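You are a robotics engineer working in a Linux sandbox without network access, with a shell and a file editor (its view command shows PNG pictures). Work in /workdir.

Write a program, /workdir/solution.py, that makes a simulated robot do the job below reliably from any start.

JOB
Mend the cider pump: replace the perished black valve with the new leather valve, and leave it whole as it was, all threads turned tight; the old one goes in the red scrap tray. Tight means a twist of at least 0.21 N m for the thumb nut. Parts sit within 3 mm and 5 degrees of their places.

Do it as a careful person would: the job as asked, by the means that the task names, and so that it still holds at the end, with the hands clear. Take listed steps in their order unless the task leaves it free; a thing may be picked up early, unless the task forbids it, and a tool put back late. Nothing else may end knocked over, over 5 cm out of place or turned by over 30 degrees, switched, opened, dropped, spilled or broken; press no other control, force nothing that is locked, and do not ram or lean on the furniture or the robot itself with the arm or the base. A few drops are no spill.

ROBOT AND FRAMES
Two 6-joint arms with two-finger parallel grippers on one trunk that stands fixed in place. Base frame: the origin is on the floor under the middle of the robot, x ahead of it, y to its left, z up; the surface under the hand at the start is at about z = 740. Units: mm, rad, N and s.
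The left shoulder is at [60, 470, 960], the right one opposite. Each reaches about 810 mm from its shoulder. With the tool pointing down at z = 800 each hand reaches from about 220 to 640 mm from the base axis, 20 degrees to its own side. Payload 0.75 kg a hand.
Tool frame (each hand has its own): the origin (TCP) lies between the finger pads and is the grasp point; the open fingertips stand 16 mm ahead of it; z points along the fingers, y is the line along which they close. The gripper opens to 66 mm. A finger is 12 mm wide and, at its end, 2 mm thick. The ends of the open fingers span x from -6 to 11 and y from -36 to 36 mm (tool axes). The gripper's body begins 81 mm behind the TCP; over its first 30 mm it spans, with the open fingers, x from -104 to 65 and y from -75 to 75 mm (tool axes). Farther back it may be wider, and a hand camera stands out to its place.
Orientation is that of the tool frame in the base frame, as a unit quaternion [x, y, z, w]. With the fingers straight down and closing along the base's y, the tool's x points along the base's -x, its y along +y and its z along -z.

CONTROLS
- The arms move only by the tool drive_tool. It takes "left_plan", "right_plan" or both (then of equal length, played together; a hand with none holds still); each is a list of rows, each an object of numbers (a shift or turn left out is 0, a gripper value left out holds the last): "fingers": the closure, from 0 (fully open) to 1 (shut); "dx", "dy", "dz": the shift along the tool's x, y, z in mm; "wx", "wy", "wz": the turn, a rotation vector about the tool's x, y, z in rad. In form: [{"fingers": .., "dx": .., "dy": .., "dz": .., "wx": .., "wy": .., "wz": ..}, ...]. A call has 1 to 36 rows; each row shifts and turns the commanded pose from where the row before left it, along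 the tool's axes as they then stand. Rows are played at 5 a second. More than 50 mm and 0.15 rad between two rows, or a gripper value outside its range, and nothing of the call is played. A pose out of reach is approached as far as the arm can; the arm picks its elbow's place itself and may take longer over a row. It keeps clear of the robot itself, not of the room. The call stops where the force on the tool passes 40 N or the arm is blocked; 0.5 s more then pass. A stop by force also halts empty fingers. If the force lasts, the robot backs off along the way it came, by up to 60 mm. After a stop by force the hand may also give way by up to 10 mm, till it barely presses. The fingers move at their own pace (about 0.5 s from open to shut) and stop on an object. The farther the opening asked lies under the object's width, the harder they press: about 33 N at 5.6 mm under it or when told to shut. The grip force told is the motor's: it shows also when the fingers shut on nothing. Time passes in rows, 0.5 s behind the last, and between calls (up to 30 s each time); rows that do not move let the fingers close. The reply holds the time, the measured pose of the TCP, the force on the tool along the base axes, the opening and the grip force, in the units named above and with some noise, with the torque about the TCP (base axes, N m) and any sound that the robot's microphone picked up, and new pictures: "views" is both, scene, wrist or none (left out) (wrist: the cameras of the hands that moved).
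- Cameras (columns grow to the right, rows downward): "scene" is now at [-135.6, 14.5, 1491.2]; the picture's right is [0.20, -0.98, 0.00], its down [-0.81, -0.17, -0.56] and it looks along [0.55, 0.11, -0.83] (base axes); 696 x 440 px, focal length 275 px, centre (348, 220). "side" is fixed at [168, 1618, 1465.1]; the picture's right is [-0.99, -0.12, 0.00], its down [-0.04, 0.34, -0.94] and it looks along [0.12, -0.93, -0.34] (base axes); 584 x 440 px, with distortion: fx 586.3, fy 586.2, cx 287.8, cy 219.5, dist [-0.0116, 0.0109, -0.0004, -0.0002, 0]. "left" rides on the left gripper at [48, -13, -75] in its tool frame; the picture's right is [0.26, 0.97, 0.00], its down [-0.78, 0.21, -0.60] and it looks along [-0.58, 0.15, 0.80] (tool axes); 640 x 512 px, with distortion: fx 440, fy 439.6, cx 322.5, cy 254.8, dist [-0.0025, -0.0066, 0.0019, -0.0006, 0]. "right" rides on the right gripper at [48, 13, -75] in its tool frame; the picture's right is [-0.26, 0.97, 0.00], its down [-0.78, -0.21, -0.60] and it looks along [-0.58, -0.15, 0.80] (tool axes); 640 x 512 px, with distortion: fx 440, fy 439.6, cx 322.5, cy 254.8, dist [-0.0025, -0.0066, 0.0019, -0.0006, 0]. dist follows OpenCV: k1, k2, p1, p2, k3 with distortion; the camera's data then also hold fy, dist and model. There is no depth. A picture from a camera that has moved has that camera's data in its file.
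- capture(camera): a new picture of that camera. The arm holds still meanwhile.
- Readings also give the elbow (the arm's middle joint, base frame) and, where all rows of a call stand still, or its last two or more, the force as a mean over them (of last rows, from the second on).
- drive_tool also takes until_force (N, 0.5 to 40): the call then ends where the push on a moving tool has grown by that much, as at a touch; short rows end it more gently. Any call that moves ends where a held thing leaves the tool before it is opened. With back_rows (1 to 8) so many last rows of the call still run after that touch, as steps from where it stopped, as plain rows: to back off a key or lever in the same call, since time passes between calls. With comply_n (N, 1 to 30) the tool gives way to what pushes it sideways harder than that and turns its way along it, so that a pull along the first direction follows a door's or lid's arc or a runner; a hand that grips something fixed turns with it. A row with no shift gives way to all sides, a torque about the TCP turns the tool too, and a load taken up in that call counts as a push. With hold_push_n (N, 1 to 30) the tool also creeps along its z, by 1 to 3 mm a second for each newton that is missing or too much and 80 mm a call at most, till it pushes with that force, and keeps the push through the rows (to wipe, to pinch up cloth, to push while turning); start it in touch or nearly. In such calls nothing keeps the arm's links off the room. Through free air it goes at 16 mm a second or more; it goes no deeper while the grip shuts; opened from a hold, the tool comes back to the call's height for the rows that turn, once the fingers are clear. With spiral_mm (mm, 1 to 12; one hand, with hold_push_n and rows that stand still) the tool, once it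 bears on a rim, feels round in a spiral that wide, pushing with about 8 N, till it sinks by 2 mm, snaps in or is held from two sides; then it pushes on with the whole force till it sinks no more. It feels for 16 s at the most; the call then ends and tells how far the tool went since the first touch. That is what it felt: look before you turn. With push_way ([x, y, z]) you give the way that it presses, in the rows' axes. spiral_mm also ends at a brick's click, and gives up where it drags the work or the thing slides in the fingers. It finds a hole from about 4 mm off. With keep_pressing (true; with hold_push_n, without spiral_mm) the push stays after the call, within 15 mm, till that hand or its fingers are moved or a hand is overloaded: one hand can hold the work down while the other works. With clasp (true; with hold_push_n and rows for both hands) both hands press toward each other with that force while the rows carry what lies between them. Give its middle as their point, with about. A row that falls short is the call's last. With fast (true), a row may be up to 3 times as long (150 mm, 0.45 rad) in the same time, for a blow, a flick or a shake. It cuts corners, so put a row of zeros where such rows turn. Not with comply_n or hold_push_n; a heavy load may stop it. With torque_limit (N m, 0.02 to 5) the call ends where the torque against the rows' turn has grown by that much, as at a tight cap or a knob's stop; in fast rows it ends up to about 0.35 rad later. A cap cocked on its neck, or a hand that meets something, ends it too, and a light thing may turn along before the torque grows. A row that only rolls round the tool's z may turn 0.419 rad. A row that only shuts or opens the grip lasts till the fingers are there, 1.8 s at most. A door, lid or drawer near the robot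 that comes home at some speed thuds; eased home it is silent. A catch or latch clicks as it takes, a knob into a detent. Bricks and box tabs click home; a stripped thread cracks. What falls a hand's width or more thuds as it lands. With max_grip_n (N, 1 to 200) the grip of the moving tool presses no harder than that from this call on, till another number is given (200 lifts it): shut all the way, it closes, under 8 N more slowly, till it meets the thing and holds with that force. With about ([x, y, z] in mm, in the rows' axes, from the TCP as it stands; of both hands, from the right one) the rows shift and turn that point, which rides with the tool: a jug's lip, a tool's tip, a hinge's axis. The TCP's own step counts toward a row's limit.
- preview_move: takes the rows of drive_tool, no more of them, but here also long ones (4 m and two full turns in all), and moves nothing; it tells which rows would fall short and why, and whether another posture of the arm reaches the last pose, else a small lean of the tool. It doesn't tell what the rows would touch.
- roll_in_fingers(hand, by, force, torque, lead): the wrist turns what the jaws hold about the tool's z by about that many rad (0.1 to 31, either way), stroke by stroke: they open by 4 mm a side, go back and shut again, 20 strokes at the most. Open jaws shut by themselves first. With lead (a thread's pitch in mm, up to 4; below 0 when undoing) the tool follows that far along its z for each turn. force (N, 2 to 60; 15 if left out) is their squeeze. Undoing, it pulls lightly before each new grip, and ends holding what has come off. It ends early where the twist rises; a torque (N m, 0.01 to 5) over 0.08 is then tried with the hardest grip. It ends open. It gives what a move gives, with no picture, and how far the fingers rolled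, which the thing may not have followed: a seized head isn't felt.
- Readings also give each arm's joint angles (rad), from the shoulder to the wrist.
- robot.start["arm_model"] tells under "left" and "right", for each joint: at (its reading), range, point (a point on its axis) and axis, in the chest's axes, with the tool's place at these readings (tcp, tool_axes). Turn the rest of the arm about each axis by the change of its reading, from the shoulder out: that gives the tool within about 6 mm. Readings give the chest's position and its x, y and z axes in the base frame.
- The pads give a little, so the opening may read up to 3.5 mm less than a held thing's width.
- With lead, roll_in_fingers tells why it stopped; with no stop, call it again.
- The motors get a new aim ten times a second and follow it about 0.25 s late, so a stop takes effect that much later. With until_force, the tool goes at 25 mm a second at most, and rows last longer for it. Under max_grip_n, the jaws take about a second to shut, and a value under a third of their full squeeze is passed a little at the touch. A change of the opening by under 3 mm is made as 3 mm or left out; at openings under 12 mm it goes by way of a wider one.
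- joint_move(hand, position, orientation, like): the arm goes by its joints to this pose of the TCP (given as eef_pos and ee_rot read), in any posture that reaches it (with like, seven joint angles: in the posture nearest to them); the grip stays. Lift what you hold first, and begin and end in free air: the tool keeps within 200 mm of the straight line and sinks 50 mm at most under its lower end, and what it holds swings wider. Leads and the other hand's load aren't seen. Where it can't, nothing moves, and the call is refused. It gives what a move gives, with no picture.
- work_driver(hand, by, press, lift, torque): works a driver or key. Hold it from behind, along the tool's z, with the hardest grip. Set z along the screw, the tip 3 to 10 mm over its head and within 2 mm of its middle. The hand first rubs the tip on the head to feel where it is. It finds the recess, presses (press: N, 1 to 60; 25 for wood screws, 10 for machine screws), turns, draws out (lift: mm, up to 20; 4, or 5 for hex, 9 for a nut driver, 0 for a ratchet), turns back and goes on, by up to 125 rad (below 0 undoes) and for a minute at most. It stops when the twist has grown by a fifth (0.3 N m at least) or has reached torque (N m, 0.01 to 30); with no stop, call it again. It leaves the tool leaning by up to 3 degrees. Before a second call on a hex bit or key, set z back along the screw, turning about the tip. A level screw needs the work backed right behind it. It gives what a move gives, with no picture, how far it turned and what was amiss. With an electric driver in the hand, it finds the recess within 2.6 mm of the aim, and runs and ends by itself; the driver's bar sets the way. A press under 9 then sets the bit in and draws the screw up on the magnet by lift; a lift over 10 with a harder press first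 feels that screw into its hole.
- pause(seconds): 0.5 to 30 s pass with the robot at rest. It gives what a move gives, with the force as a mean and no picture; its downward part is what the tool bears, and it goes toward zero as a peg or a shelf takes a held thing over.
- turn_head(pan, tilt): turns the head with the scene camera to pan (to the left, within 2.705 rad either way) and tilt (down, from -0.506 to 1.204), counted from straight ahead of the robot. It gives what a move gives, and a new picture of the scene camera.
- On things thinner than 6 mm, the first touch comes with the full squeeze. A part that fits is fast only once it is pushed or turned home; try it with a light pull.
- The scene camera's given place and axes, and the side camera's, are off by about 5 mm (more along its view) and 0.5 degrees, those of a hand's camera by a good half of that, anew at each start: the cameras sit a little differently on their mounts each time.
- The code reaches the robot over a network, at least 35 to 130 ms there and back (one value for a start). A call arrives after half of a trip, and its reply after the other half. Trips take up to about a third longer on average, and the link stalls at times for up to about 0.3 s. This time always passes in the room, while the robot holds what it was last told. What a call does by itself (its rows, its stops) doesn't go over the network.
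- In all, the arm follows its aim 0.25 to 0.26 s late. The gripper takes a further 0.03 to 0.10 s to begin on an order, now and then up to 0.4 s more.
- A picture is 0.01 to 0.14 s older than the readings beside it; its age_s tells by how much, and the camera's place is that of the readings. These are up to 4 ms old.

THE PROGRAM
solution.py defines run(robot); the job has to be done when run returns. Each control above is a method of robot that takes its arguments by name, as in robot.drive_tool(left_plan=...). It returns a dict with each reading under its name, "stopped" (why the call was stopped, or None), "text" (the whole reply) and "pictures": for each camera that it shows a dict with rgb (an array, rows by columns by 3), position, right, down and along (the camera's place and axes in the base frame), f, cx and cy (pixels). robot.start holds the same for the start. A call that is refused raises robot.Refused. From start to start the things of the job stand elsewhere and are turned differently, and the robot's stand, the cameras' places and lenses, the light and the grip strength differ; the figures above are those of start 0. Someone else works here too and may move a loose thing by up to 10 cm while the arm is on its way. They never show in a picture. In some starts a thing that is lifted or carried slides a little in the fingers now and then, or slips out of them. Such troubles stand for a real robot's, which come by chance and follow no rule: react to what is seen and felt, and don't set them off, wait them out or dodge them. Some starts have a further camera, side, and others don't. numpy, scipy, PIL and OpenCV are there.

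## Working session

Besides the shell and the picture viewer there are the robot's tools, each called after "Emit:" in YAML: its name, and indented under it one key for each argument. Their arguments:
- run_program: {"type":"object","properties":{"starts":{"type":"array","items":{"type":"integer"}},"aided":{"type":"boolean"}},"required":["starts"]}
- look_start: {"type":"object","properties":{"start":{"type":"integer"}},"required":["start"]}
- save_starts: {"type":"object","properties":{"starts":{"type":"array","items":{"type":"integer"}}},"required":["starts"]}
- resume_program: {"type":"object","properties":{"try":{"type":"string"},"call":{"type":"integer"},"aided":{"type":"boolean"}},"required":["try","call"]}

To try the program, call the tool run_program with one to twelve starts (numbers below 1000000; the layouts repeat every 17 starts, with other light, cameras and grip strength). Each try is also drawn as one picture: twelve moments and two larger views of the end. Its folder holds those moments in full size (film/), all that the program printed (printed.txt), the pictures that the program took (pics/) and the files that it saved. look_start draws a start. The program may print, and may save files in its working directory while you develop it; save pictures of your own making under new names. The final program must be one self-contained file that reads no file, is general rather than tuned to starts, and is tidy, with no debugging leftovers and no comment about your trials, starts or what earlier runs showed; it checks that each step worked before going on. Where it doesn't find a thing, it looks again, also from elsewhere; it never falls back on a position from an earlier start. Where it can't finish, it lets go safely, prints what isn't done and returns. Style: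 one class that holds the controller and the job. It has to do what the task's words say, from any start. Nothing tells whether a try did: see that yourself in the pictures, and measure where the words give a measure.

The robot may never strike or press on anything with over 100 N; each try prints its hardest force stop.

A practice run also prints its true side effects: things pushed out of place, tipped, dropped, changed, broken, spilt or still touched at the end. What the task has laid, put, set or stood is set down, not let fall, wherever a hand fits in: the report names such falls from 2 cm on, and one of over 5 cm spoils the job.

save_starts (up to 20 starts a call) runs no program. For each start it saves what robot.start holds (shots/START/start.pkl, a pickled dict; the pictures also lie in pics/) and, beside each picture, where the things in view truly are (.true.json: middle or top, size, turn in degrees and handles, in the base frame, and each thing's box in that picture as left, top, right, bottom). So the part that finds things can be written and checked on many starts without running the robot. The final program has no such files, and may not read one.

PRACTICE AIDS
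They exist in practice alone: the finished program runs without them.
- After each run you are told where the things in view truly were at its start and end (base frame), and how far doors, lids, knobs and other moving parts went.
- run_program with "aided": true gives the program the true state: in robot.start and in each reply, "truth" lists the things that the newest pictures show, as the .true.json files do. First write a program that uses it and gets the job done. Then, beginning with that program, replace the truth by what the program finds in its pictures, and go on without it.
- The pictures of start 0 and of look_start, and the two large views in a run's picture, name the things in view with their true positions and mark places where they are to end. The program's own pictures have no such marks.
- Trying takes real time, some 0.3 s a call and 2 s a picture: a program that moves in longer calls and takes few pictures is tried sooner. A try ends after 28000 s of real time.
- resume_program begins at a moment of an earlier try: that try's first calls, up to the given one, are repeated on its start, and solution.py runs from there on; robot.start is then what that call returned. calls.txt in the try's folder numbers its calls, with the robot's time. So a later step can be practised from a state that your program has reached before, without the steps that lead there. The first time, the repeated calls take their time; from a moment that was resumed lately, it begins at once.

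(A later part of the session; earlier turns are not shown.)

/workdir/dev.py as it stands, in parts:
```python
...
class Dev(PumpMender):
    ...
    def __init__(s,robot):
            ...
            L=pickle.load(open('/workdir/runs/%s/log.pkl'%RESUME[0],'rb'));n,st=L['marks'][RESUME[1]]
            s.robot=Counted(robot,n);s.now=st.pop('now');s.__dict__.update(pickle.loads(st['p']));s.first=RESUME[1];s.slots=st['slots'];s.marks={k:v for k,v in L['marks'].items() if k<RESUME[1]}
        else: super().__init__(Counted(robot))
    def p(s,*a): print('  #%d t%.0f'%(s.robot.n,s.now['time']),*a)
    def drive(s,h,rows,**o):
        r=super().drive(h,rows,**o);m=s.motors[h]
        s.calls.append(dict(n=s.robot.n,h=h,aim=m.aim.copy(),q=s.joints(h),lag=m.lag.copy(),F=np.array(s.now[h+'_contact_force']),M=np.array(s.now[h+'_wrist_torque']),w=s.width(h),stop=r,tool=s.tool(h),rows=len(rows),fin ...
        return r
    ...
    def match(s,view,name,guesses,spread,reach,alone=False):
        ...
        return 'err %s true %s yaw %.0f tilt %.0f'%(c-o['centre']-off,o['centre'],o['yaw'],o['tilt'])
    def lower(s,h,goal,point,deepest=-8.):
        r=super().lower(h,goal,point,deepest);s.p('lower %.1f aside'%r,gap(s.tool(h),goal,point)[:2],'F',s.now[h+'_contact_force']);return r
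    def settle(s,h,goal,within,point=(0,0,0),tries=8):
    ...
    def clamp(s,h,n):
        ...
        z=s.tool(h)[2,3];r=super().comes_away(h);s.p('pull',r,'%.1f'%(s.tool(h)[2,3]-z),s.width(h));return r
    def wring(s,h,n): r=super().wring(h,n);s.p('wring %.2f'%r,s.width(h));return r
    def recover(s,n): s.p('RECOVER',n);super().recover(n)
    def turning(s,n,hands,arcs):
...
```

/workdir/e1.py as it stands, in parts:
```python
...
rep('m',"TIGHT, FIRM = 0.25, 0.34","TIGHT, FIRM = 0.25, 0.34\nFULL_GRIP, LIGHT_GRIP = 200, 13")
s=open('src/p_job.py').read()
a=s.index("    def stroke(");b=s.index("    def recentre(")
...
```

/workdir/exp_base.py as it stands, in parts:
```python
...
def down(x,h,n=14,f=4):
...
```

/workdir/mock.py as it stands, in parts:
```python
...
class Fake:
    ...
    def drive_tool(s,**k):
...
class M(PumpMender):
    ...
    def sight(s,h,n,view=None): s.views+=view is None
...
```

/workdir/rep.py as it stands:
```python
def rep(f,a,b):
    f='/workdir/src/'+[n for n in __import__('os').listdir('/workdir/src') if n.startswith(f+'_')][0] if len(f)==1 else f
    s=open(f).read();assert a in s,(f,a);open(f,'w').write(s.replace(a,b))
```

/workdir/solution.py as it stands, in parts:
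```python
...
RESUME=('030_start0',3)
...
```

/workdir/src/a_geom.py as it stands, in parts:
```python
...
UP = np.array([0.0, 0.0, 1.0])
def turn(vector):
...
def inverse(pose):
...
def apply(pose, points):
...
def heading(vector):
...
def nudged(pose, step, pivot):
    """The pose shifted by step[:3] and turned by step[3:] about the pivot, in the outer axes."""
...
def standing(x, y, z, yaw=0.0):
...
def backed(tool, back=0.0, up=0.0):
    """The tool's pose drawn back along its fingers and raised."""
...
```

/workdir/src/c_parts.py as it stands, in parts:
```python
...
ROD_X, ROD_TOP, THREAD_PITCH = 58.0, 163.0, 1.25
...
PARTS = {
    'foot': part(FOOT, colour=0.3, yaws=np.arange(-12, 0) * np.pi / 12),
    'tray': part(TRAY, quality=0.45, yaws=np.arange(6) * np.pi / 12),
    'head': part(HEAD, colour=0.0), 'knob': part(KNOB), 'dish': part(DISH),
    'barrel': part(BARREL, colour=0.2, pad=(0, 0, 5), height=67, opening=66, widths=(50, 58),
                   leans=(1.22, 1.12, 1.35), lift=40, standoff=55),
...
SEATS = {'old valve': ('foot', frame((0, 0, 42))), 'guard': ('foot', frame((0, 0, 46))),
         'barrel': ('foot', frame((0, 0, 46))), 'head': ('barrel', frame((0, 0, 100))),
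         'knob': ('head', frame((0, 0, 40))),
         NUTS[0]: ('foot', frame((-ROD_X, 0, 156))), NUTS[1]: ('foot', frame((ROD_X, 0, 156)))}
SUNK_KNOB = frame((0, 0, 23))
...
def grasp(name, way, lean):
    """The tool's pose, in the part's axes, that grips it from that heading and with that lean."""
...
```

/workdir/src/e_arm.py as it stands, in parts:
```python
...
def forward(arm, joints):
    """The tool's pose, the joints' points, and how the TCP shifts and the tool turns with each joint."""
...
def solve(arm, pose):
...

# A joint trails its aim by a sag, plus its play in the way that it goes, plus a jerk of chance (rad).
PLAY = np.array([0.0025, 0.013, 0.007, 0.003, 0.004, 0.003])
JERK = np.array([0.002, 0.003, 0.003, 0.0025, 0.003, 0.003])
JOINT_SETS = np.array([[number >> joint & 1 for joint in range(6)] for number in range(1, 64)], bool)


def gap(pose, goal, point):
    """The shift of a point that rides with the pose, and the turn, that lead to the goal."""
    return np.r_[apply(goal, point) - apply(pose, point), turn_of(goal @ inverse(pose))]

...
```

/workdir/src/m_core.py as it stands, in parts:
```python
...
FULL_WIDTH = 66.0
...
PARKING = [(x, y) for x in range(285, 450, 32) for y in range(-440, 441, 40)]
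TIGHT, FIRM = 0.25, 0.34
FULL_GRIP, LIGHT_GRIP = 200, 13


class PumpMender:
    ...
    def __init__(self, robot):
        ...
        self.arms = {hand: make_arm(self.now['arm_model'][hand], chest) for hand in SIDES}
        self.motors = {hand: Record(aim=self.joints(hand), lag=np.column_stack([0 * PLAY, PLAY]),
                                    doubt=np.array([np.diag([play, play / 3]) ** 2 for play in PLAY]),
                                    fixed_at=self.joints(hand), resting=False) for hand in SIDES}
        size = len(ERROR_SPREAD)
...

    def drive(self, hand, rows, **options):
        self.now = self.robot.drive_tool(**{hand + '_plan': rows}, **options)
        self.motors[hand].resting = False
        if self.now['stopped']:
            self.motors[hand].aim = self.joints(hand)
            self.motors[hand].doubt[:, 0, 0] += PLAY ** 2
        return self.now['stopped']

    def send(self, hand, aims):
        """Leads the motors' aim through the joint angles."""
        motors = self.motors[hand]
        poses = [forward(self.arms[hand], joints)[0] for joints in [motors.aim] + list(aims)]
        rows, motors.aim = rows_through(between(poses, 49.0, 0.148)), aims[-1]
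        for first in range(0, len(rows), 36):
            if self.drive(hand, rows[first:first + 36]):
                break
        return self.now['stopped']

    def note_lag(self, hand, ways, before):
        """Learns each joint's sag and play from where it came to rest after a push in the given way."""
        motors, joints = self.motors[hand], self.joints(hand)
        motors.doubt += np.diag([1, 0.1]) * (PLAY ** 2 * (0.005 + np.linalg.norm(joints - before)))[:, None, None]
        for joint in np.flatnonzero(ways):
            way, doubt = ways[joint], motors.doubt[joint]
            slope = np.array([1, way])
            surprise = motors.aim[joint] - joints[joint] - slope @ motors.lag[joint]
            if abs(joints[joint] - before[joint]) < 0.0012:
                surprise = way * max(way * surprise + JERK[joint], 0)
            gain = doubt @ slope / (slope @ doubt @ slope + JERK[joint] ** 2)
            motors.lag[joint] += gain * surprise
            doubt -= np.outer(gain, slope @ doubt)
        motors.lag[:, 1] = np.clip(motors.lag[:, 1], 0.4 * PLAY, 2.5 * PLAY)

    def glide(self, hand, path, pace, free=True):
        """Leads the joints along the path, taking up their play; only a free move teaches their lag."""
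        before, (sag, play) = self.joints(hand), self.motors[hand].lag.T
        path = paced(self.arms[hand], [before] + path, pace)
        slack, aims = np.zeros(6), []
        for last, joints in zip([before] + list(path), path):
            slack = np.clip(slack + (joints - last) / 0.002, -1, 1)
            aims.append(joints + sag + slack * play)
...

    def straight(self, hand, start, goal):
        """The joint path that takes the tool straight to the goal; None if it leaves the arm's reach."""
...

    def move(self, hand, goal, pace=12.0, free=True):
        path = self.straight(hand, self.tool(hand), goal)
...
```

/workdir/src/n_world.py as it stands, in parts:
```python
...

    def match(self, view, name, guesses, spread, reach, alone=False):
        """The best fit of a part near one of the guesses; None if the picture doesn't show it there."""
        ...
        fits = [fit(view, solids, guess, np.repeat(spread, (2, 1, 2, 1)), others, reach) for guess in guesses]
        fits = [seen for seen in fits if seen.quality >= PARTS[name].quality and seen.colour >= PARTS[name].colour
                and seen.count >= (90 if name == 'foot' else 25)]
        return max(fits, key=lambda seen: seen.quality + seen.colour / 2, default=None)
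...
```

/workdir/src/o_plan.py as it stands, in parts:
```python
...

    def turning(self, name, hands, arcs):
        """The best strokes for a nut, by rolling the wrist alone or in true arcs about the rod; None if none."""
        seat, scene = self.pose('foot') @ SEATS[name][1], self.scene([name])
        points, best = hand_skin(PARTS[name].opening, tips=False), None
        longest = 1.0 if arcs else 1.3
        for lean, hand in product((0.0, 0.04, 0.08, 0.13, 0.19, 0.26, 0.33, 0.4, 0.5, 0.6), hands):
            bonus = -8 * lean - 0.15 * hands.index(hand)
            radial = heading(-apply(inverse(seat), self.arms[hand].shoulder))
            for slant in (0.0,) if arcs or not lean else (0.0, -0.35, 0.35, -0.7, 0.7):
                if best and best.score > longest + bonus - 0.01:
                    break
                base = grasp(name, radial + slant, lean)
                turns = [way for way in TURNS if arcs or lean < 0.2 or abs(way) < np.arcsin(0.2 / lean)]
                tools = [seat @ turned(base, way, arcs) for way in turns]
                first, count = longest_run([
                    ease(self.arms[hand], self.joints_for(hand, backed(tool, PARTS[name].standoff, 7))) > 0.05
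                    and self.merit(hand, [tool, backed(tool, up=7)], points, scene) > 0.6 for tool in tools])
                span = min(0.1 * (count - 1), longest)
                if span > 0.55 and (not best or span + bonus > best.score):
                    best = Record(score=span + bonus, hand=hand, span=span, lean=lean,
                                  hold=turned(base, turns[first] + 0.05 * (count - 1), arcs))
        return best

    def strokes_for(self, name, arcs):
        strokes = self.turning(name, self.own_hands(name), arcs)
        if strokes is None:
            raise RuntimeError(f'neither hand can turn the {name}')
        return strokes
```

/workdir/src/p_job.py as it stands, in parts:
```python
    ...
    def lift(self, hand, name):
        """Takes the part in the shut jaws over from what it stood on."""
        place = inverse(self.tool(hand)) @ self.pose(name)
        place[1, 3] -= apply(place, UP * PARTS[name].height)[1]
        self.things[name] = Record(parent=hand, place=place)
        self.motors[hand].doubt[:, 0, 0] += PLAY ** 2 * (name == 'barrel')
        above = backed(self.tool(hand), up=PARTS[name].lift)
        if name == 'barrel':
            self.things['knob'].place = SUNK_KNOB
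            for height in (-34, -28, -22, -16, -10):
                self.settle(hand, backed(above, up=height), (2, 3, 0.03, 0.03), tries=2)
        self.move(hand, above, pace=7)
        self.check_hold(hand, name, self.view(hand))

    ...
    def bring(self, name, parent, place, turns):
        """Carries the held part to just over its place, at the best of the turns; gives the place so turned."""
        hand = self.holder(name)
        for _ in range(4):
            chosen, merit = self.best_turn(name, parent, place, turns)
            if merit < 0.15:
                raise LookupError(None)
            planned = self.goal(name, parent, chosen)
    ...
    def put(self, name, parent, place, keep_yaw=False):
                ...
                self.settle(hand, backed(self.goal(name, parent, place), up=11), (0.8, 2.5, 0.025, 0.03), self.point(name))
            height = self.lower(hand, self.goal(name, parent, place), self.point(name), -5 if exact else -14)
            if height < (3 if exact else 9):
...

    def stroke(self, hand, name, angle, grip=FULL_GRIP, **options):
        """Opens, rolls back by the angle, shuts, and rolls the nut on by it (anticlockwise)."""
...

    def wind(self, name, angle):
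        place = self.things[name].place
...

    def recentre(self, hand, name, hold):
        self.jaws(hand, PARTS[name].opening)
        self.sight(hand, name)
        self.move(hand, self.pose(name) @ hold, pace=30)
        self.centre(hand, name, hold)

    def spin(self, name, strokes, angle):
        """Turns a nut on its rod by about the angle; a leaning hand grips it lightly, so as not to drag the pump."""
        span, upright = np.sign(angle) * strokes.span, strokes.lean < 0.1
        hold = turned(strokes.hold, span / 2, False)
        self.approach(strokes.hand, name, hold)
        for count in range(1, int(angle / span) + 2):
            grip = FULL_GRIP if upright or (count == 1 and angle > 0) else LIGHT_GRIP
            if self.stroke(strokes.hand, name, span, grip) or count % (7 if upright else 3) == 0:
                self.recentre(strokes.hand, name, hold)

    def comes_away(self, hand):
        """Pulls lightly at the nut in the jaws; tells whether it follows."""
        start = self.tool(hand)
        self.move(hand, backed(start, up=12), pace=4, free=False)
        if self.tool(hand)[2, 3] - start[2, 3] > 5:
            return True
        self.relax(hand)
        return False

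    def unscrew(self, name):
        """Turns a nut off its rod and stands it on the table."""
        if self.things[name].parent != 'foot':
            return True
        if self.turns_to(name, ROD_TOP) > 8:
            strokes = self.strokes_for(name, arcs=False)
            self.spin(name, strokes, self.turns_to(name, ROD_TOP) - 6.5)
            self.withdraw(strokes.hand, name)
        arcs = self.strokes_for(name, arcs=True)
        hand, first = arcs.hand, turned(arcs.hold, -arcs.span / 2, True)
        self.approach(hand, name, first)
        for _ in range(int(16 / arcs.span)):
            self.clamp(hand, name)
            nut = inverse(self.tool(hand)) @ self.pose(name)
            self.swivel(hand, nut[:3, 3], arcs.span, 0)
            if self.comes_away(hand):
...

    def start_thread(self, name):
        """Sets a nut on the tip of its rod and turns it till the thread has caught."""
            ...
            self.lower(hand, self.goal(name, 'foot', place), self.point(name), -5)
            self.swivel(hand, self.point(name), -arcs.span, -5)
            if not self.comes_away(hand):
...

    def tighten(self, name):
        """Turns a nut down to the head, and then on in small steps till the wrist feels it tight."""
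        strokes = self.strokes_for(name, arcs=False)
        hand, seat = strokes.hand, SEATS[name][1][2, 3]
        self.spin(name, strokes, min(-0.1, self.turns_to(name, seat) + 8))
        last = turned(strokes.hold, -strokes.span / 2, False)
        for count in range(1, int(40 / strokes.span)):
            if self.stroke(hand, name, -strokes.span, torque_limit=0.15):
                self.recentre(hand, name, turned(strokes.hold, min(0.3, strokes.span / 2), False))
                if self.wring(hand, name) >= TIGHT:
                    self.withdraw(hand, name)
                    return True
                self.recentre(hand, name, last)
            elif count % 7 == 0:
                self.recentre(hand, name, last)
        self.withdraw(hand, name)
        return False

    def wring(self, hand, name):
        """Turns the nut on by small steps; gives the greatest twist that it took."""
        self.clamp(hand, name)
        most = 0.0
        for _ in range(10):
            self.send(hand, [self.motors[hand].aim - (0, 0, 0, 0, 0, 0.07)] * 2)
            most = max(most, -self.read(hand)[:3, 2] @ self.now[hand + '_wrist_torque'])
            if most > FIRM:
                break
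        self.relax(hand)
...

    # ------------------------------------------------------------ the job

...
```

```bash
cd /workdir; grep -v "went\|settle" runs/030_start13/dev.txt | sed -n '/STEP 2 /,/STEP 3/p' | cut -c1-150 | head -70
```

```text
  #179 t291 === STEP 2 second nut
  #179 t291 turning False right span 1.2 lean 0.00
  #183 t300 v23 foot ok q0.61 c0.49 n299 d [-3.4  4.3 -0.4] tilt 0.6 
  #186 t303 v24 foot ok q0.66 c0.56 n203 d [0.7 0.2 0.9] tilt 0.0 
  #204 t336 v25 foot ok q0.61 c0.56 n225 d [ 0.6 -0.3  0.4] tilt 0.1 
  #226 t373 v26 foot ok q0.73 c0.40 n189 d [ 0.1 -1.  -1.5] tilt 0.4 
  #249 t410 v27 foot ok q0.66 c0.59 n232 d [ 0.5  0.1 -0.1] tilt 0.3 
  #260 t428 turning True right span 1.0 lean 0.00
  #263 t434 v28 foot ok q0.71 c0.38 n612 d [-4.8 -2.7  0.2] tilt 0.6 
  #266 t437 v29 foot BAD q0.67 c0.28 n660 d [-0.5  1.3 -0.2] tilt 0.4 
  #266 t437 v29 foot BAD q0.67 c0.28 n660 d [-0.5  1.3 -0.2] tilt 0.4 
  #266 t437 RECOVER foot
  #269 t443 v30 foot ok q0.85 c0.56 n754 d [414.8 -24.7 738. ] tilt 0.6 
  #271 t453 v31 foot ok q0.82 c0.54 n896 d [-0.2 -1.7 -0.9] tilt 0.6 
  #271 t453 turning True right span 1.0 lean 0.00
  #274 t459 v32 foot ok q0.71 c0.31 n617 d [ 0.6 -0.9  0.5] tilt 0.2 
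  #277 t462 v33 foot ok q0.69 c0.34 n642 d [ 0.6 -0.4 -0.1] tilt 0.2 
  #281 t466 clamp right second nut 25.3 32.9
  #284 t472 pull False 0.4 25.2
  #286 t473 v34 foot BAD q0.68 c0.26 n755 d [-2.2  0.9 -0.1] tilt 0.6 
  #286 t473 v34 foot BAD q0.68 c0.26 n755 d [-2.2  0.9 -0.1] tilt 0.6 
  #286 t473 RECOVER foot
  #290 t482 v35 foot ok q0.86 c0.57 n758 d [413.4 -26.  738.5] tilt 0.4 
  #292 t492 v36 foot ok q0.82 c0.54 n909 d [ 0.3 -1.4 -0.3] tilt 0.3 
  #292 t492 turning True right span 1.0 lean 0.00
  #295 t497 v37 foot ok q0.67 c0.36 n609 d [ 0.2 -0.4  0.5] tilt 0.1 
  #300 t502 v38 foot ok q0.68 c0.37 n631 d [ 0.   0.3 -0.2] tilt 0.1 
  #305 t508 clamp right second nut 25.6 32.8
  #308 t514 pull False 0.2 25.2
  #310 t515 v39 foot BAD q0.68 c0.26 n757 d [-1.7  0.5 -0.3] tilt 0.4 
  #310 t515 v39 foot BAD q0.68 c0.26 n757 d [-1.7  0.5 -0.3] tilt 0.4 
  #310 t515 RECOVER foot
  #314 t525 v40 foot ok q0.85 c0.55 n749 d [413.9 -27.1 738.5] tilt 0.2 
  #316 t534 v41 foot ok q0.82 c0.54 n903 d [-0.2 -0.9 -0.3] tilt 0.1 
  #316 t534 turning True right span 1.0 lean 0.00
  #319 t540 v42 foot ok q0.71 c0.37 n605 d [-0.2 -0.8  0.8] tilt 0.2 
  #323 t544 v43 foot ok q0.67 c0.33 n649 d [ 0.3  0.3 -0.4] tilt 0.2 
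  #328 t550 clamp right second nut 26.0 33.1
  #331 t555 pull False 0.3 25.2
  #333 t556 v44 foot BAD q0.68 c0.26 n761 d [-2.1  1.1 -0.4] tilt 0.5 
  #333 t556 v44 foot BAD q0.68 c0.26 n761 d [-2.1  1.1 -0.4] tilt 0.5 
  #333 t556 RECOVER foot
  #337 t566 v45 foot ok q0.86 c0.58 n756 d [413.1 -28.2 738.3] tilt 0.1 
  #339 t575 v46 foot ok q0.83 c0.54 n910 d [ 0.7 -0.5 -0.2] tilt 0.1 
  #339 t575 turning True right span 1.0 lean 0.00
  #342 t580 v47 foot ok q0.69 c0.34 n626 d [ 0.7 -0.4 -0.2] tilt 0.2 
  #345 t583 v48 foot ok q0.69 c0.32 n660 d [-0.5  0.1  0.1] tilt 0.1 
  #352 t592 clamp right second nut 26.9 33.2
  #355 t597 pull False 0.4 26.7
  #357 t598 v49 foot BAD q0.70 c0.25 n736 d [-2.1  1.1  0.2] tilt 0.4 
  #357 t598 v49 foot BAD q0.70 c0.25 n736 d [-2.1  1.1  0.2] tilt 0.4 
  #357 t598 RECOVER foot
  #361 t607 v50 foot ok q0.86 c0.57 n755 d [413.7 -27.8 738.7] tilt 0.2 
  #363 t616 v51 foot ok q0.83 c0.55 n905 d [ 0.8 -0.7  0.7] tilt 0.2 
  #363 t616 turning True right span 1.0 lean 0.00
  #366 t622 v52 foot ok q0.72 c0.37 n599 d [-0.1  0.2 -0.4] tilt 0.2 
  #369 t625 v53 foot ok q0.68 c0.33 n653 d [-0.1 -0.5  0.2] tilt 0.1 
  #378 t635 clamp right second nut 26.7 32.9
  #381 t641 pull False 0.3 26.7
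  #383 t642 v54 foot BAD q0.69 c0.26 n740 d [-2.1  1.5 -0.2] tilt 0.5 
  #383 t642 v54 foot BAD q0.69 c0.26 n740 d [-2.1  1.5 -0.2] tilt 0.5 
  #383 t642 RECOVER foot
  #387 t651 v55 foot ok q0.85 c0.54 n756 d [414.1 -28.6 738.9] tilt 0.2 
  #389 t660 v56 foot ok q0.83 c0.54 n907 d [-0.4 -0.5 -0.5] tilt 0.1 
  #389 t660 turning True right span 1.0 lean 0.00
  #392 t665 v57 foot ok q0.72 c0.36 n604 d [0.3 0.2 0. ] tilt 0.1 
  #395 t668 v58 foot ok q0.69 c0.32 n644 d [-0.4 -0.1  0.2] tilt 0.2 
  #399 t673 clamp right second nut 25.2 33.2
  #401 t677 pull True 13.1 25.2
  #403 t679 v59 second nut BAD q0.75 c0.17 n89 d [-0.7  0.2 -1.3] tilt 0.3 err [-0.9  1.1 -1. ] true [458.0, -72.0, 946.0] yaw 92 tilt 0
```

```bash
cd /workdir; cp -r src src_c5; cat mock.py; python3 - <<'E'
from rep import rep
rep('e','''# A joint trails its aim by a sag, plus its play in the way that it goes, plus a jerk of chance (rad).
PLAY = np.array([0.0025, 0.013, 0.007, 0.003, 0.004, 0.003])
JERK''','''# A joint trails its aim by a sag, plus its play in the way that it goes, plus a jerk of chance (rad).
# The terms of that lag are, in sixes: an offset of the commanded pose; and for each joint a passing offset,
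# its sag per N m of the arm's weight and of a load, its least play, and its further play per N m.
LAG_MEAN = np.ravel([[0] * 6, [0] * 6, (0, 3.2, 1.5, 7, 2, 0), (0, 9.1, 12, 47, 28, 0), (2.7, 3, 1, 4, 4, 2.5),
                     (0, 1.8, 1.7, 0, 0, 0)]) / 1000
LAG_SPREAD = np.ravel([(4000, 4000, 7000, 14, 14, 10), [2.5] * 6, (0, 0.8, 1, 4, 4, 0), (0, 2, 3, 10, 7, 0),
                       (0.7, 2, 1.5, 1, 1, 0.8), (0, 0.4, 0.5, 0, 0, 0)]) / 1000
JERK''')
rep('e','''def gap(pose''','''def lag_terms(arm, joints, pivot, pull):
    """How the sag and the play of each joint depend on the terms, while the hand pulls upward with that force."""
    tool, points, slopes = forward(arm, joints)
    elbow, wrist, hand, tip = (np.cross(slopes[3:].T, spot - points)[:, 2] / 1000
                               for spot in (points[2], points[4], apply(tool, UP * -110), tool[:3, 3]))
    weight, load = 6.9 * elbow * (np.arange(6) < 2) + 2.9 * wrist + 8.8 * hand, pull * tip
    offset = np.linalg.solve(slopes, carried(tool[:3, 3] - pivot))
    return (np.hstack([offset, np.eye(6), np.diag(weight), np.diag(load), np.zeros((6, 12))]),
            np.hstack([np.zeros((6, 24)), np.eye(6), np.diag(np.abs(weight + 2 * load))]))


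def forget(motors, first, kept):
    """Keeps only a share of what is known about six terms of the lag."""
    keep = np.ones(len(LAG_MEAN))
    keep[first:first + 6] = kept
    motors.lag = LAG_MEAN + keep * (motors.lag - LAG_MEAN)
    motors.doubt = motors.doubt * np.outer(keep, keep) + np.diag((1 - keep ** 2) * LAG_SPREAD ** 2)


def gap(pose''')
rep('m','''FULL_GRIP, LIGHT_GRIP = 200, 13
''','''BARREL_WEIGHT = 3.6
''')
rep('m','''        self.motors = {hand: Record(aim=self.joints(hand), lag=np.column_stack([0 * PLAY, PLAY]),
                                    doubt=np.array([np.diag([play, play / 3]) ** 2 for play in PLAY]),
                                    fixed_at=self.joints(hand), resting=False) for hand in SIDES}''',
'''        self.motors = {hand: Record(aim=self.joints(hand), pivot=self.read(hand)[:3, 3], lag=LAG_MEAN,
                                    doubt=np.diag(LAG_SPREAD ** 2), fixed_at=self.joints(hand), resting=False)
                       for hand in SIDES}''')
s=open('src/m_core.py').read()
a=s.index("    def drive(self");b=s.index("    def straight(self")
s=s[:a]+'''    def drive(self, hand, rows, **options):
        self.now, motors = self.robot.drive_tool(**{hand + '_plan': rows}, **options), self.motors[hand]
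        motors.resting = False
        if self.now['stopped']:
            motors.aim, motors.pivot = self.joints(hand), self.read(hand)[:3, 3]
            forget(motors, 0, 0.0)
        return self.now['stopped']

    def send(self, hand, aims, **options):
        """Leads the motors' aim through the joint angles."""
        motors = self.motors[hand]
        poses = [forward(self.arms[hand], joints)[0] for joints in [motors.aim] + list(aims)]
        rows, motors.aim = rows_through(between(poses, 49.0, 0.148)), aims[-1]
        for first in range(0, len(rows), 36):
            if self.drive(hand, rows[first:first + 36], **options):
                break
        return self.now['stopped']

    def lag_slopes(self, hand, joints, ways, pull=0.0):
        weight = BARREL_WEIGHT * (self.holder('barrel') == hand)
        sag, play = lag_terms(self.arms[hand], joints, self.motors[hand].pivot, weight + pull)
        return sag + np.reshape(ways, (-1, 1)) * play

    def aim_for(self, hand, joints, ways, pull=0.0):
        """The aim at which the joints, going in these ways, come to rest at these angles."""
        return joints + self.lag_slopes(hand, joints, ways, pull) @ self.motors[hand].lag

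    def note_lag(self, hand, ways, before):
        """Learns the lag from where the joints came to rest after a free move in the given ways."""
        motors, joints = self.motors[hand], self.joints(hand)
        forget(motors, 6, np.exp(-0.03 - np.linalg.norm(joints - before)))
        slopes = self.lag_slopes(hand, joints, ways)
        for joint in np.flatnonzero(ways):
            way, slope = ways[joint], slopes[joint]
            surprise = motors.aim[joint] - joints[joint] - slope @ motors.lag
            if abs(joints[joint] - before[joint]) < 0.0012:
                surprise = way * max(way * surprise + JERK[joint], 0)
            spread = slope @ motors.doubt @ slope + JERK[joint] ** 2
            gain = motors.doubt @ slope / max(spread, surprise ** 2 / 6)
            motors.lag = motors.lag + gain * surprise
            motors.doubt = motors.doubt - np.outer(gain, slope @ motors.doubt)

    def glide(self, hand, path, pace, free=True, pull=0.0, **options):
        """Leads the joints along the path, taking up their play; only a free move teaches their lag."""
        before = self.joints(hand)
        path = paced(self.arms[hand], [before] + path, pace)
        slack, aims = np.zeros(6), []
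        for last, joints in zip([before] + list(path), path):
            slack = np.clip(slack + (joints - last) / 0.002, -1, 1)
            aims.append(self.aim_for(hand, joints, slack, pull))
        stopped = self.send(hand, aims, **options)
        if free and not stopped:
            self.note_lag(hand, np.trunc(slack), before)
        return stopped

'''+s[b:]
a=s.index("    def move(self")
s=s[:a]+'''    def move(self, hand, goal, pace=12.0):
        path = self.straight(hand, self.tool(hand), goal)
        if path is None:
            raise RuntimeError(f'a pose is out of the reach of the {hand} arm')
        return self.glide(hand, path, pace)

    def edge(self, hand, goal, within, point, pull=None):
        """One small step to the goal with as few joints as will do; with a pull, the hand may meet something."""
        tool, before, scale = self.tool(hand), self.joints(hand), np.repeat(within, (2, 1, 2, 1))
        slopes = carried(tool[:3, :3] @ point) @ forward(self.arms[hand], before)[2]
        step = best_step(slopes / scale[:, None], gap(tool, goal, point) / scale)
        brink = self.aim_for(hand, before, np.sign(step), pull or 0.0)
        if not self.send(hand, [brink + 0.3 * step, brink + step]) and pull is None:
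            self.note_lag(hand, np.sign(step), before)

    def settle(self, hand, goal, within, point=(0, 0, 0), tries=8):
        """Edges the tool to the goal: within is how far the point may lie aside and up, and it may tilt and turn."""
        for _ in range(tries):
            if np.linalg.norm(gap(self.tool(hand), goal, point) / np.repeat(within, (2, 1, 2, 1))) < 1:
                break
            self.edge(hand, goal, within, point)

    def slide(self, hand, goal, point, end, force=2.0):
        """Edges straight to the height end over the goal, with up to that force where it sticks; gives the height."""
        height, stuck = -gap(self.tool(hand), goal, point)[2], 0
        way = np.sign(end - height)
        while way * (end - height) > 1 and stuck < 4:
            stride = min(4.5, way * (end - height)) + 2 * (stuck > 0)
            self.edge(hand, backed(goal, up=height + way * stride), (1, 2, 0.02, 0.02), point,
                      way * force * max(stuck - 1, 0) / 2)
            height, before = -gap(self.tool(hand), goal, point)[2], height
            stuck = stuck + 1 if way * (height - before) < 1.2 else max(stuck - 1, 0)
        return height

    def relax(self, hand):
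        """Takes all push off the joints, so that they neither press nor creep."""
        self.send(hand, [self.aim_for(hand, self.joints(hand), 0)])

    def swivel(self, hand, point, angle, press=0.0, **options):
        """Turns the tool about the upright through a point of it, pressing down with that force."""
        tool = self.tool(hand)
        path = [self.joints_for(hand, nudged(tool, np.r_[-UP * press * min(1, 4 * share), UP * angle * share],
                                             apply(tool, point))) for share in np.arange(1, 9) / 8]
        return self.glide(hand, [joints for joints in path if joints is not None], 14, False, -press, **options)

    def roll(self, hand, angle, **options):
        """Rolls the wrist alone; anticlockwise, where the tool points down."""
        count = int(abs(angle) / 0.4) + 1
        self.motors[hand].aim = self.motors[hand].aim + (0, 0, 0, 0, 0, angle)
        return self.drive(hand, [{'wz': -angle / count}] * count, **options)

    def jaws(self, hand, width):
        self.drive(hand, [{'fingers': float(np.clip(1 - width / FULL_WIDTH, 0, 1))}])
        return self.width(hand)
'''
open('src/m_core.py','w').write(s)

rep('n','''    def match(self, view, name, guesses, spread, reach, alone=False):''','''    def match(self, view, name, guesses, spread, reach, alone=False):''')
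rep('n','''        fits = [seen for seen in fits if seen.quality >= PARTS[name].quality and seen.colour >= PARTS[name].colour
                and seen.count >= (90 if name == 'foot' else 25)]''','''        colour = PARTS[name].colour * (1 if len(guesses) > 1 else 0.4)
        fits = [seen for seen in fits if seen.quality >= PARTS[name].quality and seen.colour >= colour
                and seen.count >= (90 if name == 'foot' else 25)]''')

s=open('src/o_plan.py').read()
a=s.index("    def turning(self")
s=s[:a]+'''    def turning(self, name, hands, arcs):
        """The best strokes for a nut, by rolling an upright wrist or in true arcs about the rod; None if none."""
        seat, scene = self.pose('foot') @ SEATS[name][1], self.scene([name])
        points, best = hand_skin(PARTS[name].opening, tips=False), None
        longest = 1.1 if arcs else 1.3
        for lean, hand in product(STROKE_LEANS if arcs else STROKE_LEANS[:3], hands):
            bonus = -8 * lean - 0.15 * hands.index(hand)
            radial = heading(-apply(inverse(seat), self.arms[hand].shoulder))
            for slant in (0.0,) if arcs or not lean else (0.0, -0.35, 0.35, -0.7, 0.7):
                if best and best.score > longest + bonus - 0.01:
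                    break
                base = grasp(name, radial + slant, lean)
                first, count = longest_run([
                    ease(self.arms[hand], self.joints_for(hand, backed(tool, PARTS[name].standoff, 7))) > 0.05
                    and self.merit(hand, [tool, backed(tool, up=7)], points, scene) > 0.6
                    for tool in (seat @ turned(base, way, arcs) for way in TURNS)])
                span = min(0.1 * (count - 1), longest)
                if span > 0.55 and (not best or span + bonus > best.score):
                    best = Record(score=span + bonus, hand=hand, span=span, lean=lean, arcs=arcs,
                                  hold=turned(base, TURNS[first] + 0.05 * (count - 1), arcs))
        return best

    def strokes_for(self, name, rolls=True):
        hands = self.own_hands(name)
        strokes = rolls and self.turning(name, hands, False) or self.turning(name, hands, True)
        if strokes is None:
            raise RuntimeError(f'neither hand can turn the {name}')
        return strokes
'''
open('src/o_plan.py','w').write(s)
rep('m','TIGHT, FIRM','STROKE_LEANS = (0.0, 0.04, 0.08, 0.13, 0.19, 0.26, 0.33, 0.4, 0.5, 0.6)\nTIGHT, FIRM')

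rep('p','''        place = inverse(self.tool(hand)) @ self.pose(name)
        place[1, 3] -= apply(place, UP * PARTS[name].height)[1]
        self.things[name] = Record(parent=hand, place=place)
        self.motors[hand].doubt[:, 0, 0] += PLAY ** 2 * (name == 'barrel')
        above = backed(self.tool(hand), up=PARTS[name].lift)
        if name == 'barrel':
            self.things['knob'].place = SUNK_KNOB
            for height in (-34, -28, -22, -16, -10):
                self.settle(hand, backed(above, up=height), (2, 3, 0.03, 0.03), tries=2)
        self.move(hand, above, pace=7)
''','''        start, stood = self.tool(hand), self.things[name]
        place = inverse(start) @ self.pose(name)
        place[1, 3] -= apply(place, UP * PARTS[name].height)[1]
        self.things[name] = Record(parent=hand, place=place)
        if name == 'barrel':
            height = self.slide(hand, start, (0, 0, 0), 31 if stood.parent == 'foot' else 8, force=2.5)
            if height < 26 and stood.parent == 'foot':
                self.slide(hand, start, (0, 0, 0), -5)
                self.release(name, stood.parent, stood.place)
                raise LookupError(None)
            self.things['knob'].place = SUNK_KNOB
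        self.move(hand, backed(start, up=PARTS[name].lift), pace=7)
''')
rep('p','''        hand = self.holder(name)
        self.relax(hand)
        pose, target = self.pose(name), self.pose(parent) @ place
        self.note(name, parent, standing(*pose[:2, 3], target[2, 3], heading(pose[:3, 0])))
''','''        hand, pose, target = self.holder(name), self.pose(name), self.pose(parent) @ place
        self.note(name, parent, standing(*pose[:2, 3], target[2, 3], heading(pose[:3, 0])))
        self.relax(hand)
''')
rep('p','self.lower(','self.slide(')
rep('p',"self.slide(hand, over_guard, self.point('barrel'), 21)","self.slide(hand, over_guard, self.point('barrel'), 21, 1.0)")
rep('p',"self.slide(hand, goal, point, 9)","self.slide(hand, goal, point, 9, 1.5)")
s=open('src/p_job.py').read()
a=s.index("    def stroke(self");b=s.index("    def wind(self")
s=s[:a]+s[b:]
a=s.index("    def recentre(self");b=s.index("    def start_thread(self")
s=s[:a]+'''    def recentre(self, hand, name, hold):
        self.jaws(hand, PARTS[name].opening)
        self.sight(hand, name)
        self.move(hand, self.pose(name) @ hold, pace=30)
        self.centre(hand, name, hold)

    def twist(self, name, strokes, angle, **options):
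        """Turns the gripped nut anticlockwise by the angle."""
        hand = strokes.hand
        if strokes.arcs:
            stopped = self.swivel(hand, (inverse(self.tool(hand)) @ self.pose(name))[:3, 3], angle, **options)
        else:
            stopped = self.roll(hand, angle, **options)
        if self.width(hand) < PARTS[name].widths[0]:
            self.withdraw(hand, name)
            raise LookupError('foot')
        self.wind(name, angle)
        return stopped

    def spin(self, name, strokes, way, most):
        """Takes a nut on its rod and yields each time that it is gripped anew for a stroke in that way."""
        hand, angle = strokes.hand, way * strokes.span
        first = turned(strokes.hold, -angle / 2, strokes.arcs)
        self.approach(hand, name, first)
        self.clamp(hand, name)
        for count in range(1, int(most / strokes.span) + 2):
            yield angle
            if strokes.arcs or count % 7 == 0 or self.now['stopped'] or self.width(hand) > PARTS[name].widths[1]:
                self.recentre(hand, name, first)
                self.clamp(hand, name)
            else:
                rows = [{'wz': angle / 4}] * 4
                self.motors[hand].aim = self.motors[hand].aim - (0, 0, 0, 0, 0, angle)
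                self.drive(hand, [{'fingers': 1 - (PARTS[name].opening - 2) / FULL_WIDTH}, *rows, {}, {'fingers': 1.0}])
        self.withdraw(hand, name)

    def comes_away(self, hand):
        """Pulls lightly at the nut in the jaws; tells whether it follows."""
        start = self.tool(hand)
        self.edge(hand, backed(start, up=3), (2, 1, 0.05, 0.05), (0, 0, 0), pull=2.5)
        if self.tool(hand)[2, 3] - start[2, 3] > 5:
            return True
        self.relax(hand)
        return False

    def unscrew(self, name):
        """Turns a nut off its rod and stands it on the table; an upright hand may turn it on past the rod's end."""
        if self.things[name].parent != 'foot':
            return True
        strokes = self.strokes_for(name)
        hand, spare = strokes.hand, 0
        for angle in self.spin(name, strokes, 1, self.turns_to(name, ROD_TOP) + 14):
            nut = inverse(self.pose('foot')) @ self.tool(hand)
            self.twist(name, strokes, angle)
            spare += self.turns_to(name, ROD_TOP) <= 0
            if self.turns_to(name, ROD_TOP) < 7 if strokes.arcs else spare > 0:
                held = inverse(self.tool(hand)) @ self.pose(name)
                if self.comes_away(hand):
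                    self.note(name, 'foot', self.tool(hand) @ held)
                    self.lift(hand, name)
                    self.set_aside(name)
                    return True
        self.wind(name, -12)
        return False

'''+s[b:]
s=s.replace("            nut = inverse(self.pose('foot')) @ self.tool(hand)\n","").replace("        hand, spare = strokes.hand, 0\n","        hand = strokes.hand\n").replace("            spare += self.turns_to(name, ROD_TOP) <= 0\n","").replace("if self.turns_to(name, ROD_TOP) < 7 if strokes.arcs else spare > 0:","if self.turns_to(name, ROD_TOP) < (6 if strokes.arcs else 0.1):")
a=s.index("    def tighten(self");b=s.index("    # ------------------------------------------------------------ the job")
s=s[:a]+'''    def tighten(self, name):
        """Turns a nut down to the head, and then on in small steps till the wrist feels it tight."""
        strokes, seat = self.strokes_for(name), SEATS[name][1][2, 3]
        for angle in self.spin(name, strokes, -1, 25 - self.turns_to(name, seat)):
            near = self.turns_to(name, seat) > -10
            if self.twist(name, strokes, angle, **({'torque_limit': 0.15} if near else {})) and near:
                self.recentre(strokes.hand, name, turned(strokes.hold, strokes.span / 2, strokes.arcs))
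                tight = self.wring(name, strokes) >= TIGHT + 0.2 * strokes.lean
                self.jaws(strokes.hand, PARTS[name].opening)
                if tight:
                    self.withdraw(strokes.hand, name)
                    return True
        return False

    def wring(self, name, strokes):
        """Turns the nut on by small steps; gives the greatest twist that it took."""
        hand, most = strokes.hand, 0.0
        self.clamp(hand, name)
        for _ in range(int(strokes.span / 0.1)):
            self.twist(name, strokes, -0.1)
            most = max(most, -self.read(hand)[:3, 2] @ self.now[hand + '_wrist_torque'])
            if most > FIRM + 0.2 * strokes.lean:
                break
        self.relax(hand)
        return most

'''+s[b:]
s=s.replace("self.strokes_for(name, arcs=True)","self.strokes_for(name, rolls=False)").replace("self.swivel(hand, self.point(name), -arcs.span, -5)","self.swivel(hand, self.point(name), -arcs.span, press=1.5)")
open('src/p_job.py','w').write(s)

rep('/workdir/dev.py',"s.marks={k:v for k,v in L['marks'].items() if k<RESUME[1]}","""s.marks={k:v for k,v in L['marks'].items() if k<RESUME[1]}
            assert abs(robot.start['time']-s.now['time'])<3,'not the resumed moment'
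            for m in s.motors.values():
                if not hasattr(m,'pivot'): m.pivot=np.array([280.,0,1090]);m.lag=LAG_MEAN;m.doubt=np.diag(LAG_SPREAD**2)""")
rep('/workdir/dev.py',"lag=m.lag.copy(),","lag=m.lag.copy(),pivot=m.pivot,")
rep('/workdir/dev.py',"""    def lower(s,h,goal,point,deepest=-8.):
        r=super().lower(h,goal,point,deepest);s.p('lower %.1f aside'%r,""","""    def slide(s,h,goal,point,end,force=2.):
        n=s.robot.n;r=super().slide(h,goal,point,end,force);s.p('slide to %.0f x%d: %.1f aside'%(end,s.robot.n-n,r),np.degrees(gap(s.tool(h),goal,point)[3:]),""")
rep('/workdir/dev.py',"def wring(s,h,n): r=super().wring(h,n);s.p('wring %.2f'%r,s.width(h));return r","def wring(s,n,k): c=s.robot.n;r=super().wring(n,k);s.p('wring %.2f x%d'%(r,s.robot.n-c),s.width(k.hand));return r")
E
grep -n "lower\|FULL_GRIP\|PLAY\|free=" src/*.py
```

```text
import pickle,json,glob,sys,time
exec(''.join(open(f).read() for f in sorted(glob.glob('/workdir/src/[a-y]_*.py'))))
np.set_printoptions(suppress=True,linewidth=200,precision=2)
def truth(i):
    S=pickle.load(open(f'/workdir/shots/{i%17}/start.pkl','rb'));T={}
    for f in glob.glob(f'/workdir/shots/{i%17}/pics/*.true.json'):
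        for o in json.load(open(f))['things']:
            if 'centre' in o: T[o['name']]=o
    def P(n,z,d): o=T.get(n,d);return standing(o['centre'][0],o['centre'][1],z,np.radians(o['yaw']))
    W={'foot':P('cider pump foot',740,0),'new valve':P('new leather valve',744,dict(centre=(450,380),yaw=0)),'tray':P('red scrap tray',740,dict(centre=(520,-300),yaw=0))}
    if i>=17:
        r=np.random.default_rng(i)
        while 1:
            f=(r.uniform(310,465),r.uniform(-100,120));v=(r.uniform(400,505),r.uniform(200,490));t=(r.uniform(430,590),r.uniform(-380,-100))
            if np.hypot(*np.subtract(f,v))>215 and np.hypot(*np.subtract(f,t))>215: break
        W={'foot':standing(*f,740,r.uniform(-2.3,-.75)),'new valve':standing(*v,744),'tray':standing(*t,740,r.uniform(-.3,.3))}
    return S,W
class Fake:
    class Refused(Exception): pass
    def __init__(s,S): s.start=S;s.now=dict(S);s.now['stopped']=None;s.t=0;s.cmd={};s.q={};s.grip=24
    def drive_tool(s,**k):
        h='left' if 'left_plan' in k else 'right';rows=k[h+'_plan'];assert 1<=len(rows)<=36;s.t+=.65+.2*len(rows);arm=s.m.arms[h]
        if h not in s.cmd: s.cmd[h]=s.m.read(h);s.q[h]=s.m.joints(h)
        for r in rows:
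            d=[r.get(a,0) for a in ('dx','dy','dz','wx','wy','wz')];s.cmd[h]=s.cmd[h]@frame(d[:3],turn(d[3:]))
            a=solve(arm,s.cmd[h]);assert a is not None and a[2]>.2,'short';s.q[h]=np.clip(s.q[h],a-PLAY,a+PLAY)
            if 'fingers' in r: s.now[h+'_width']=max(66*(1-r['fingers']),s.grip if r['fingers']==1 else 0);s.t+=.3
        T=forward(arm,s.q[h])[0];s.now[h+'_eef_pos']=T[:3,3];s.now[h+'_ee_rot']=Rotation.from_matrix(T[:3,:3]).as_quat();s.now[h+'_joint angles']=np.insert(s.q[h],2,0)
        return dict(s.now)
class M(PumpMender):
    def __init__(s,i):
        S,s.W=truth(i);r=Fake(S);r.m=s;super().__init__(r);s.out=[];s.views=0
    def calibrate_cameras(s):
        for h in SIDES: s.mounts[h]=inverse(s.read(h))@camera_pose(s.now['pictures'][h])
    def view(s,h): s.views+=1;return Record(pose=s.tool(h)@s.mounts[h],focal=np.array([440,440.]),centre=np.array([320,256.]))
    def discover(s,v,n):
        p=project(v,s.W[n][:3,3])
        if not(40<p[0]<600 and 30<p[1]<400): return False
        s.note(n,'table',s.W[n]);return True
    def sight(s,h,n,view=None): s.views+=view is None
    def check_hold(s,*a): pass
    def check_head(s,*a,**k): return 0
    def clamp(s,h,n): s.robot.grip=np.mean(PARTS[n].widths);super().clamp(h,n)
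    def lower(s,h,g,p,deepest=-8): s.settle(h,backed(g,up=max(0,deepest)),(1,1,.02,.02),p);return max(0,deepest)
    def comes_away(s,h): return s.holder(NUTS[0]) is None and s.holder(NUTS[1]) is None
    def stroke(s,h,n,a,*g,**o): s.robot.grip=26;super().stroke(h,n,a,*g,**o);return bool(o) and s.things[n].place[2,3]<=156
    def wring(s,h,n): return .35
    def strokes_for(s,n,arcs):
        t=time.time();b=super().strokes_for(n,arcs)
        if len(s.out)<6: s.out.append('%s%s %.1f/%.2f'%('arc' if arcs else 'rol',b.hand[0],b.span,b.lean))
        return b
    def take(s,n,g):
        if n not in NUTS: s.out.append('%s:%s%.1f m%.1f'%(n[:3],g.hand[0],np.arccos(-g.hold[2,2]),g.merit))
        super().take(n,g)
    def release(s,n,p,pl):
        if p=='table': s.out.append('>(%d,%d)'%tuple(pl[:2,3]))
        super().release(n,p,pl)
    def recover(s,n): s.out.append('RECOVER %s'%n);super().recover(n)
    def route(s,h,g):
        try: return super().route(h,g)
        except RuntimeError:
            pts,sc=s.outside(h),s.scene(s.group(h))
            print('NOWAY',h,[(T[:3,3],s.joints_for(h,T),round(room(s.arms[h],s.joints(h),T,pts,sc),1)) for T in (s.tool(h),g)],s.group(h));raise
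    def travel(s,h,g):
        if V: print('travel',h,g[:3,3],'way %.2f lean %.2f'%(heading(g[:3,1])-1.57,np.arccos(-g[2,2])),s.joints_for(h,g),flush=True)
        super().travel(h,g)
V=0
if __name__=='__main__':
    import traceback
    V='v' in sys.argv
    for i in [int(a) for a in sys.argv[1:] if a!='v']:
        m=M(i);t=time.time()
        try:
            for st in m.steps(): m.persist(*st[1:])
            m.let_go();r='OK'
        except Exception as e:
            r='FAIL %s: %r'%(st[0],e)
            if V or not isinstance(e,RuntimeError): traceback.print_exc()
        print(i,m.W['foot'][:2,3].round(),round(np.degrees(heading(m.W['foot'][:3,0]))),r,'sim %.0f cpu %.0f views %d'%(m.robot.t,time.time()-t,m.views),' '.join(m.out),flush=True)
src/d_view.py:15:    return Record(rgb=rgb, tone=tone, focal=focal, centre=centre, pose=pose, free=free, clues=None)
src/m_core.py:134:    def glide(self, hand, path, pace, free=True, pull=0.0, **options):
src/p_job.py:201:            self.check_head(hand, free=True)
src/p_job.py:217:            self.check_head(hand, free=True)
src/p_job.py:224:            if self.check_head(hand, free=False) < 3:
```

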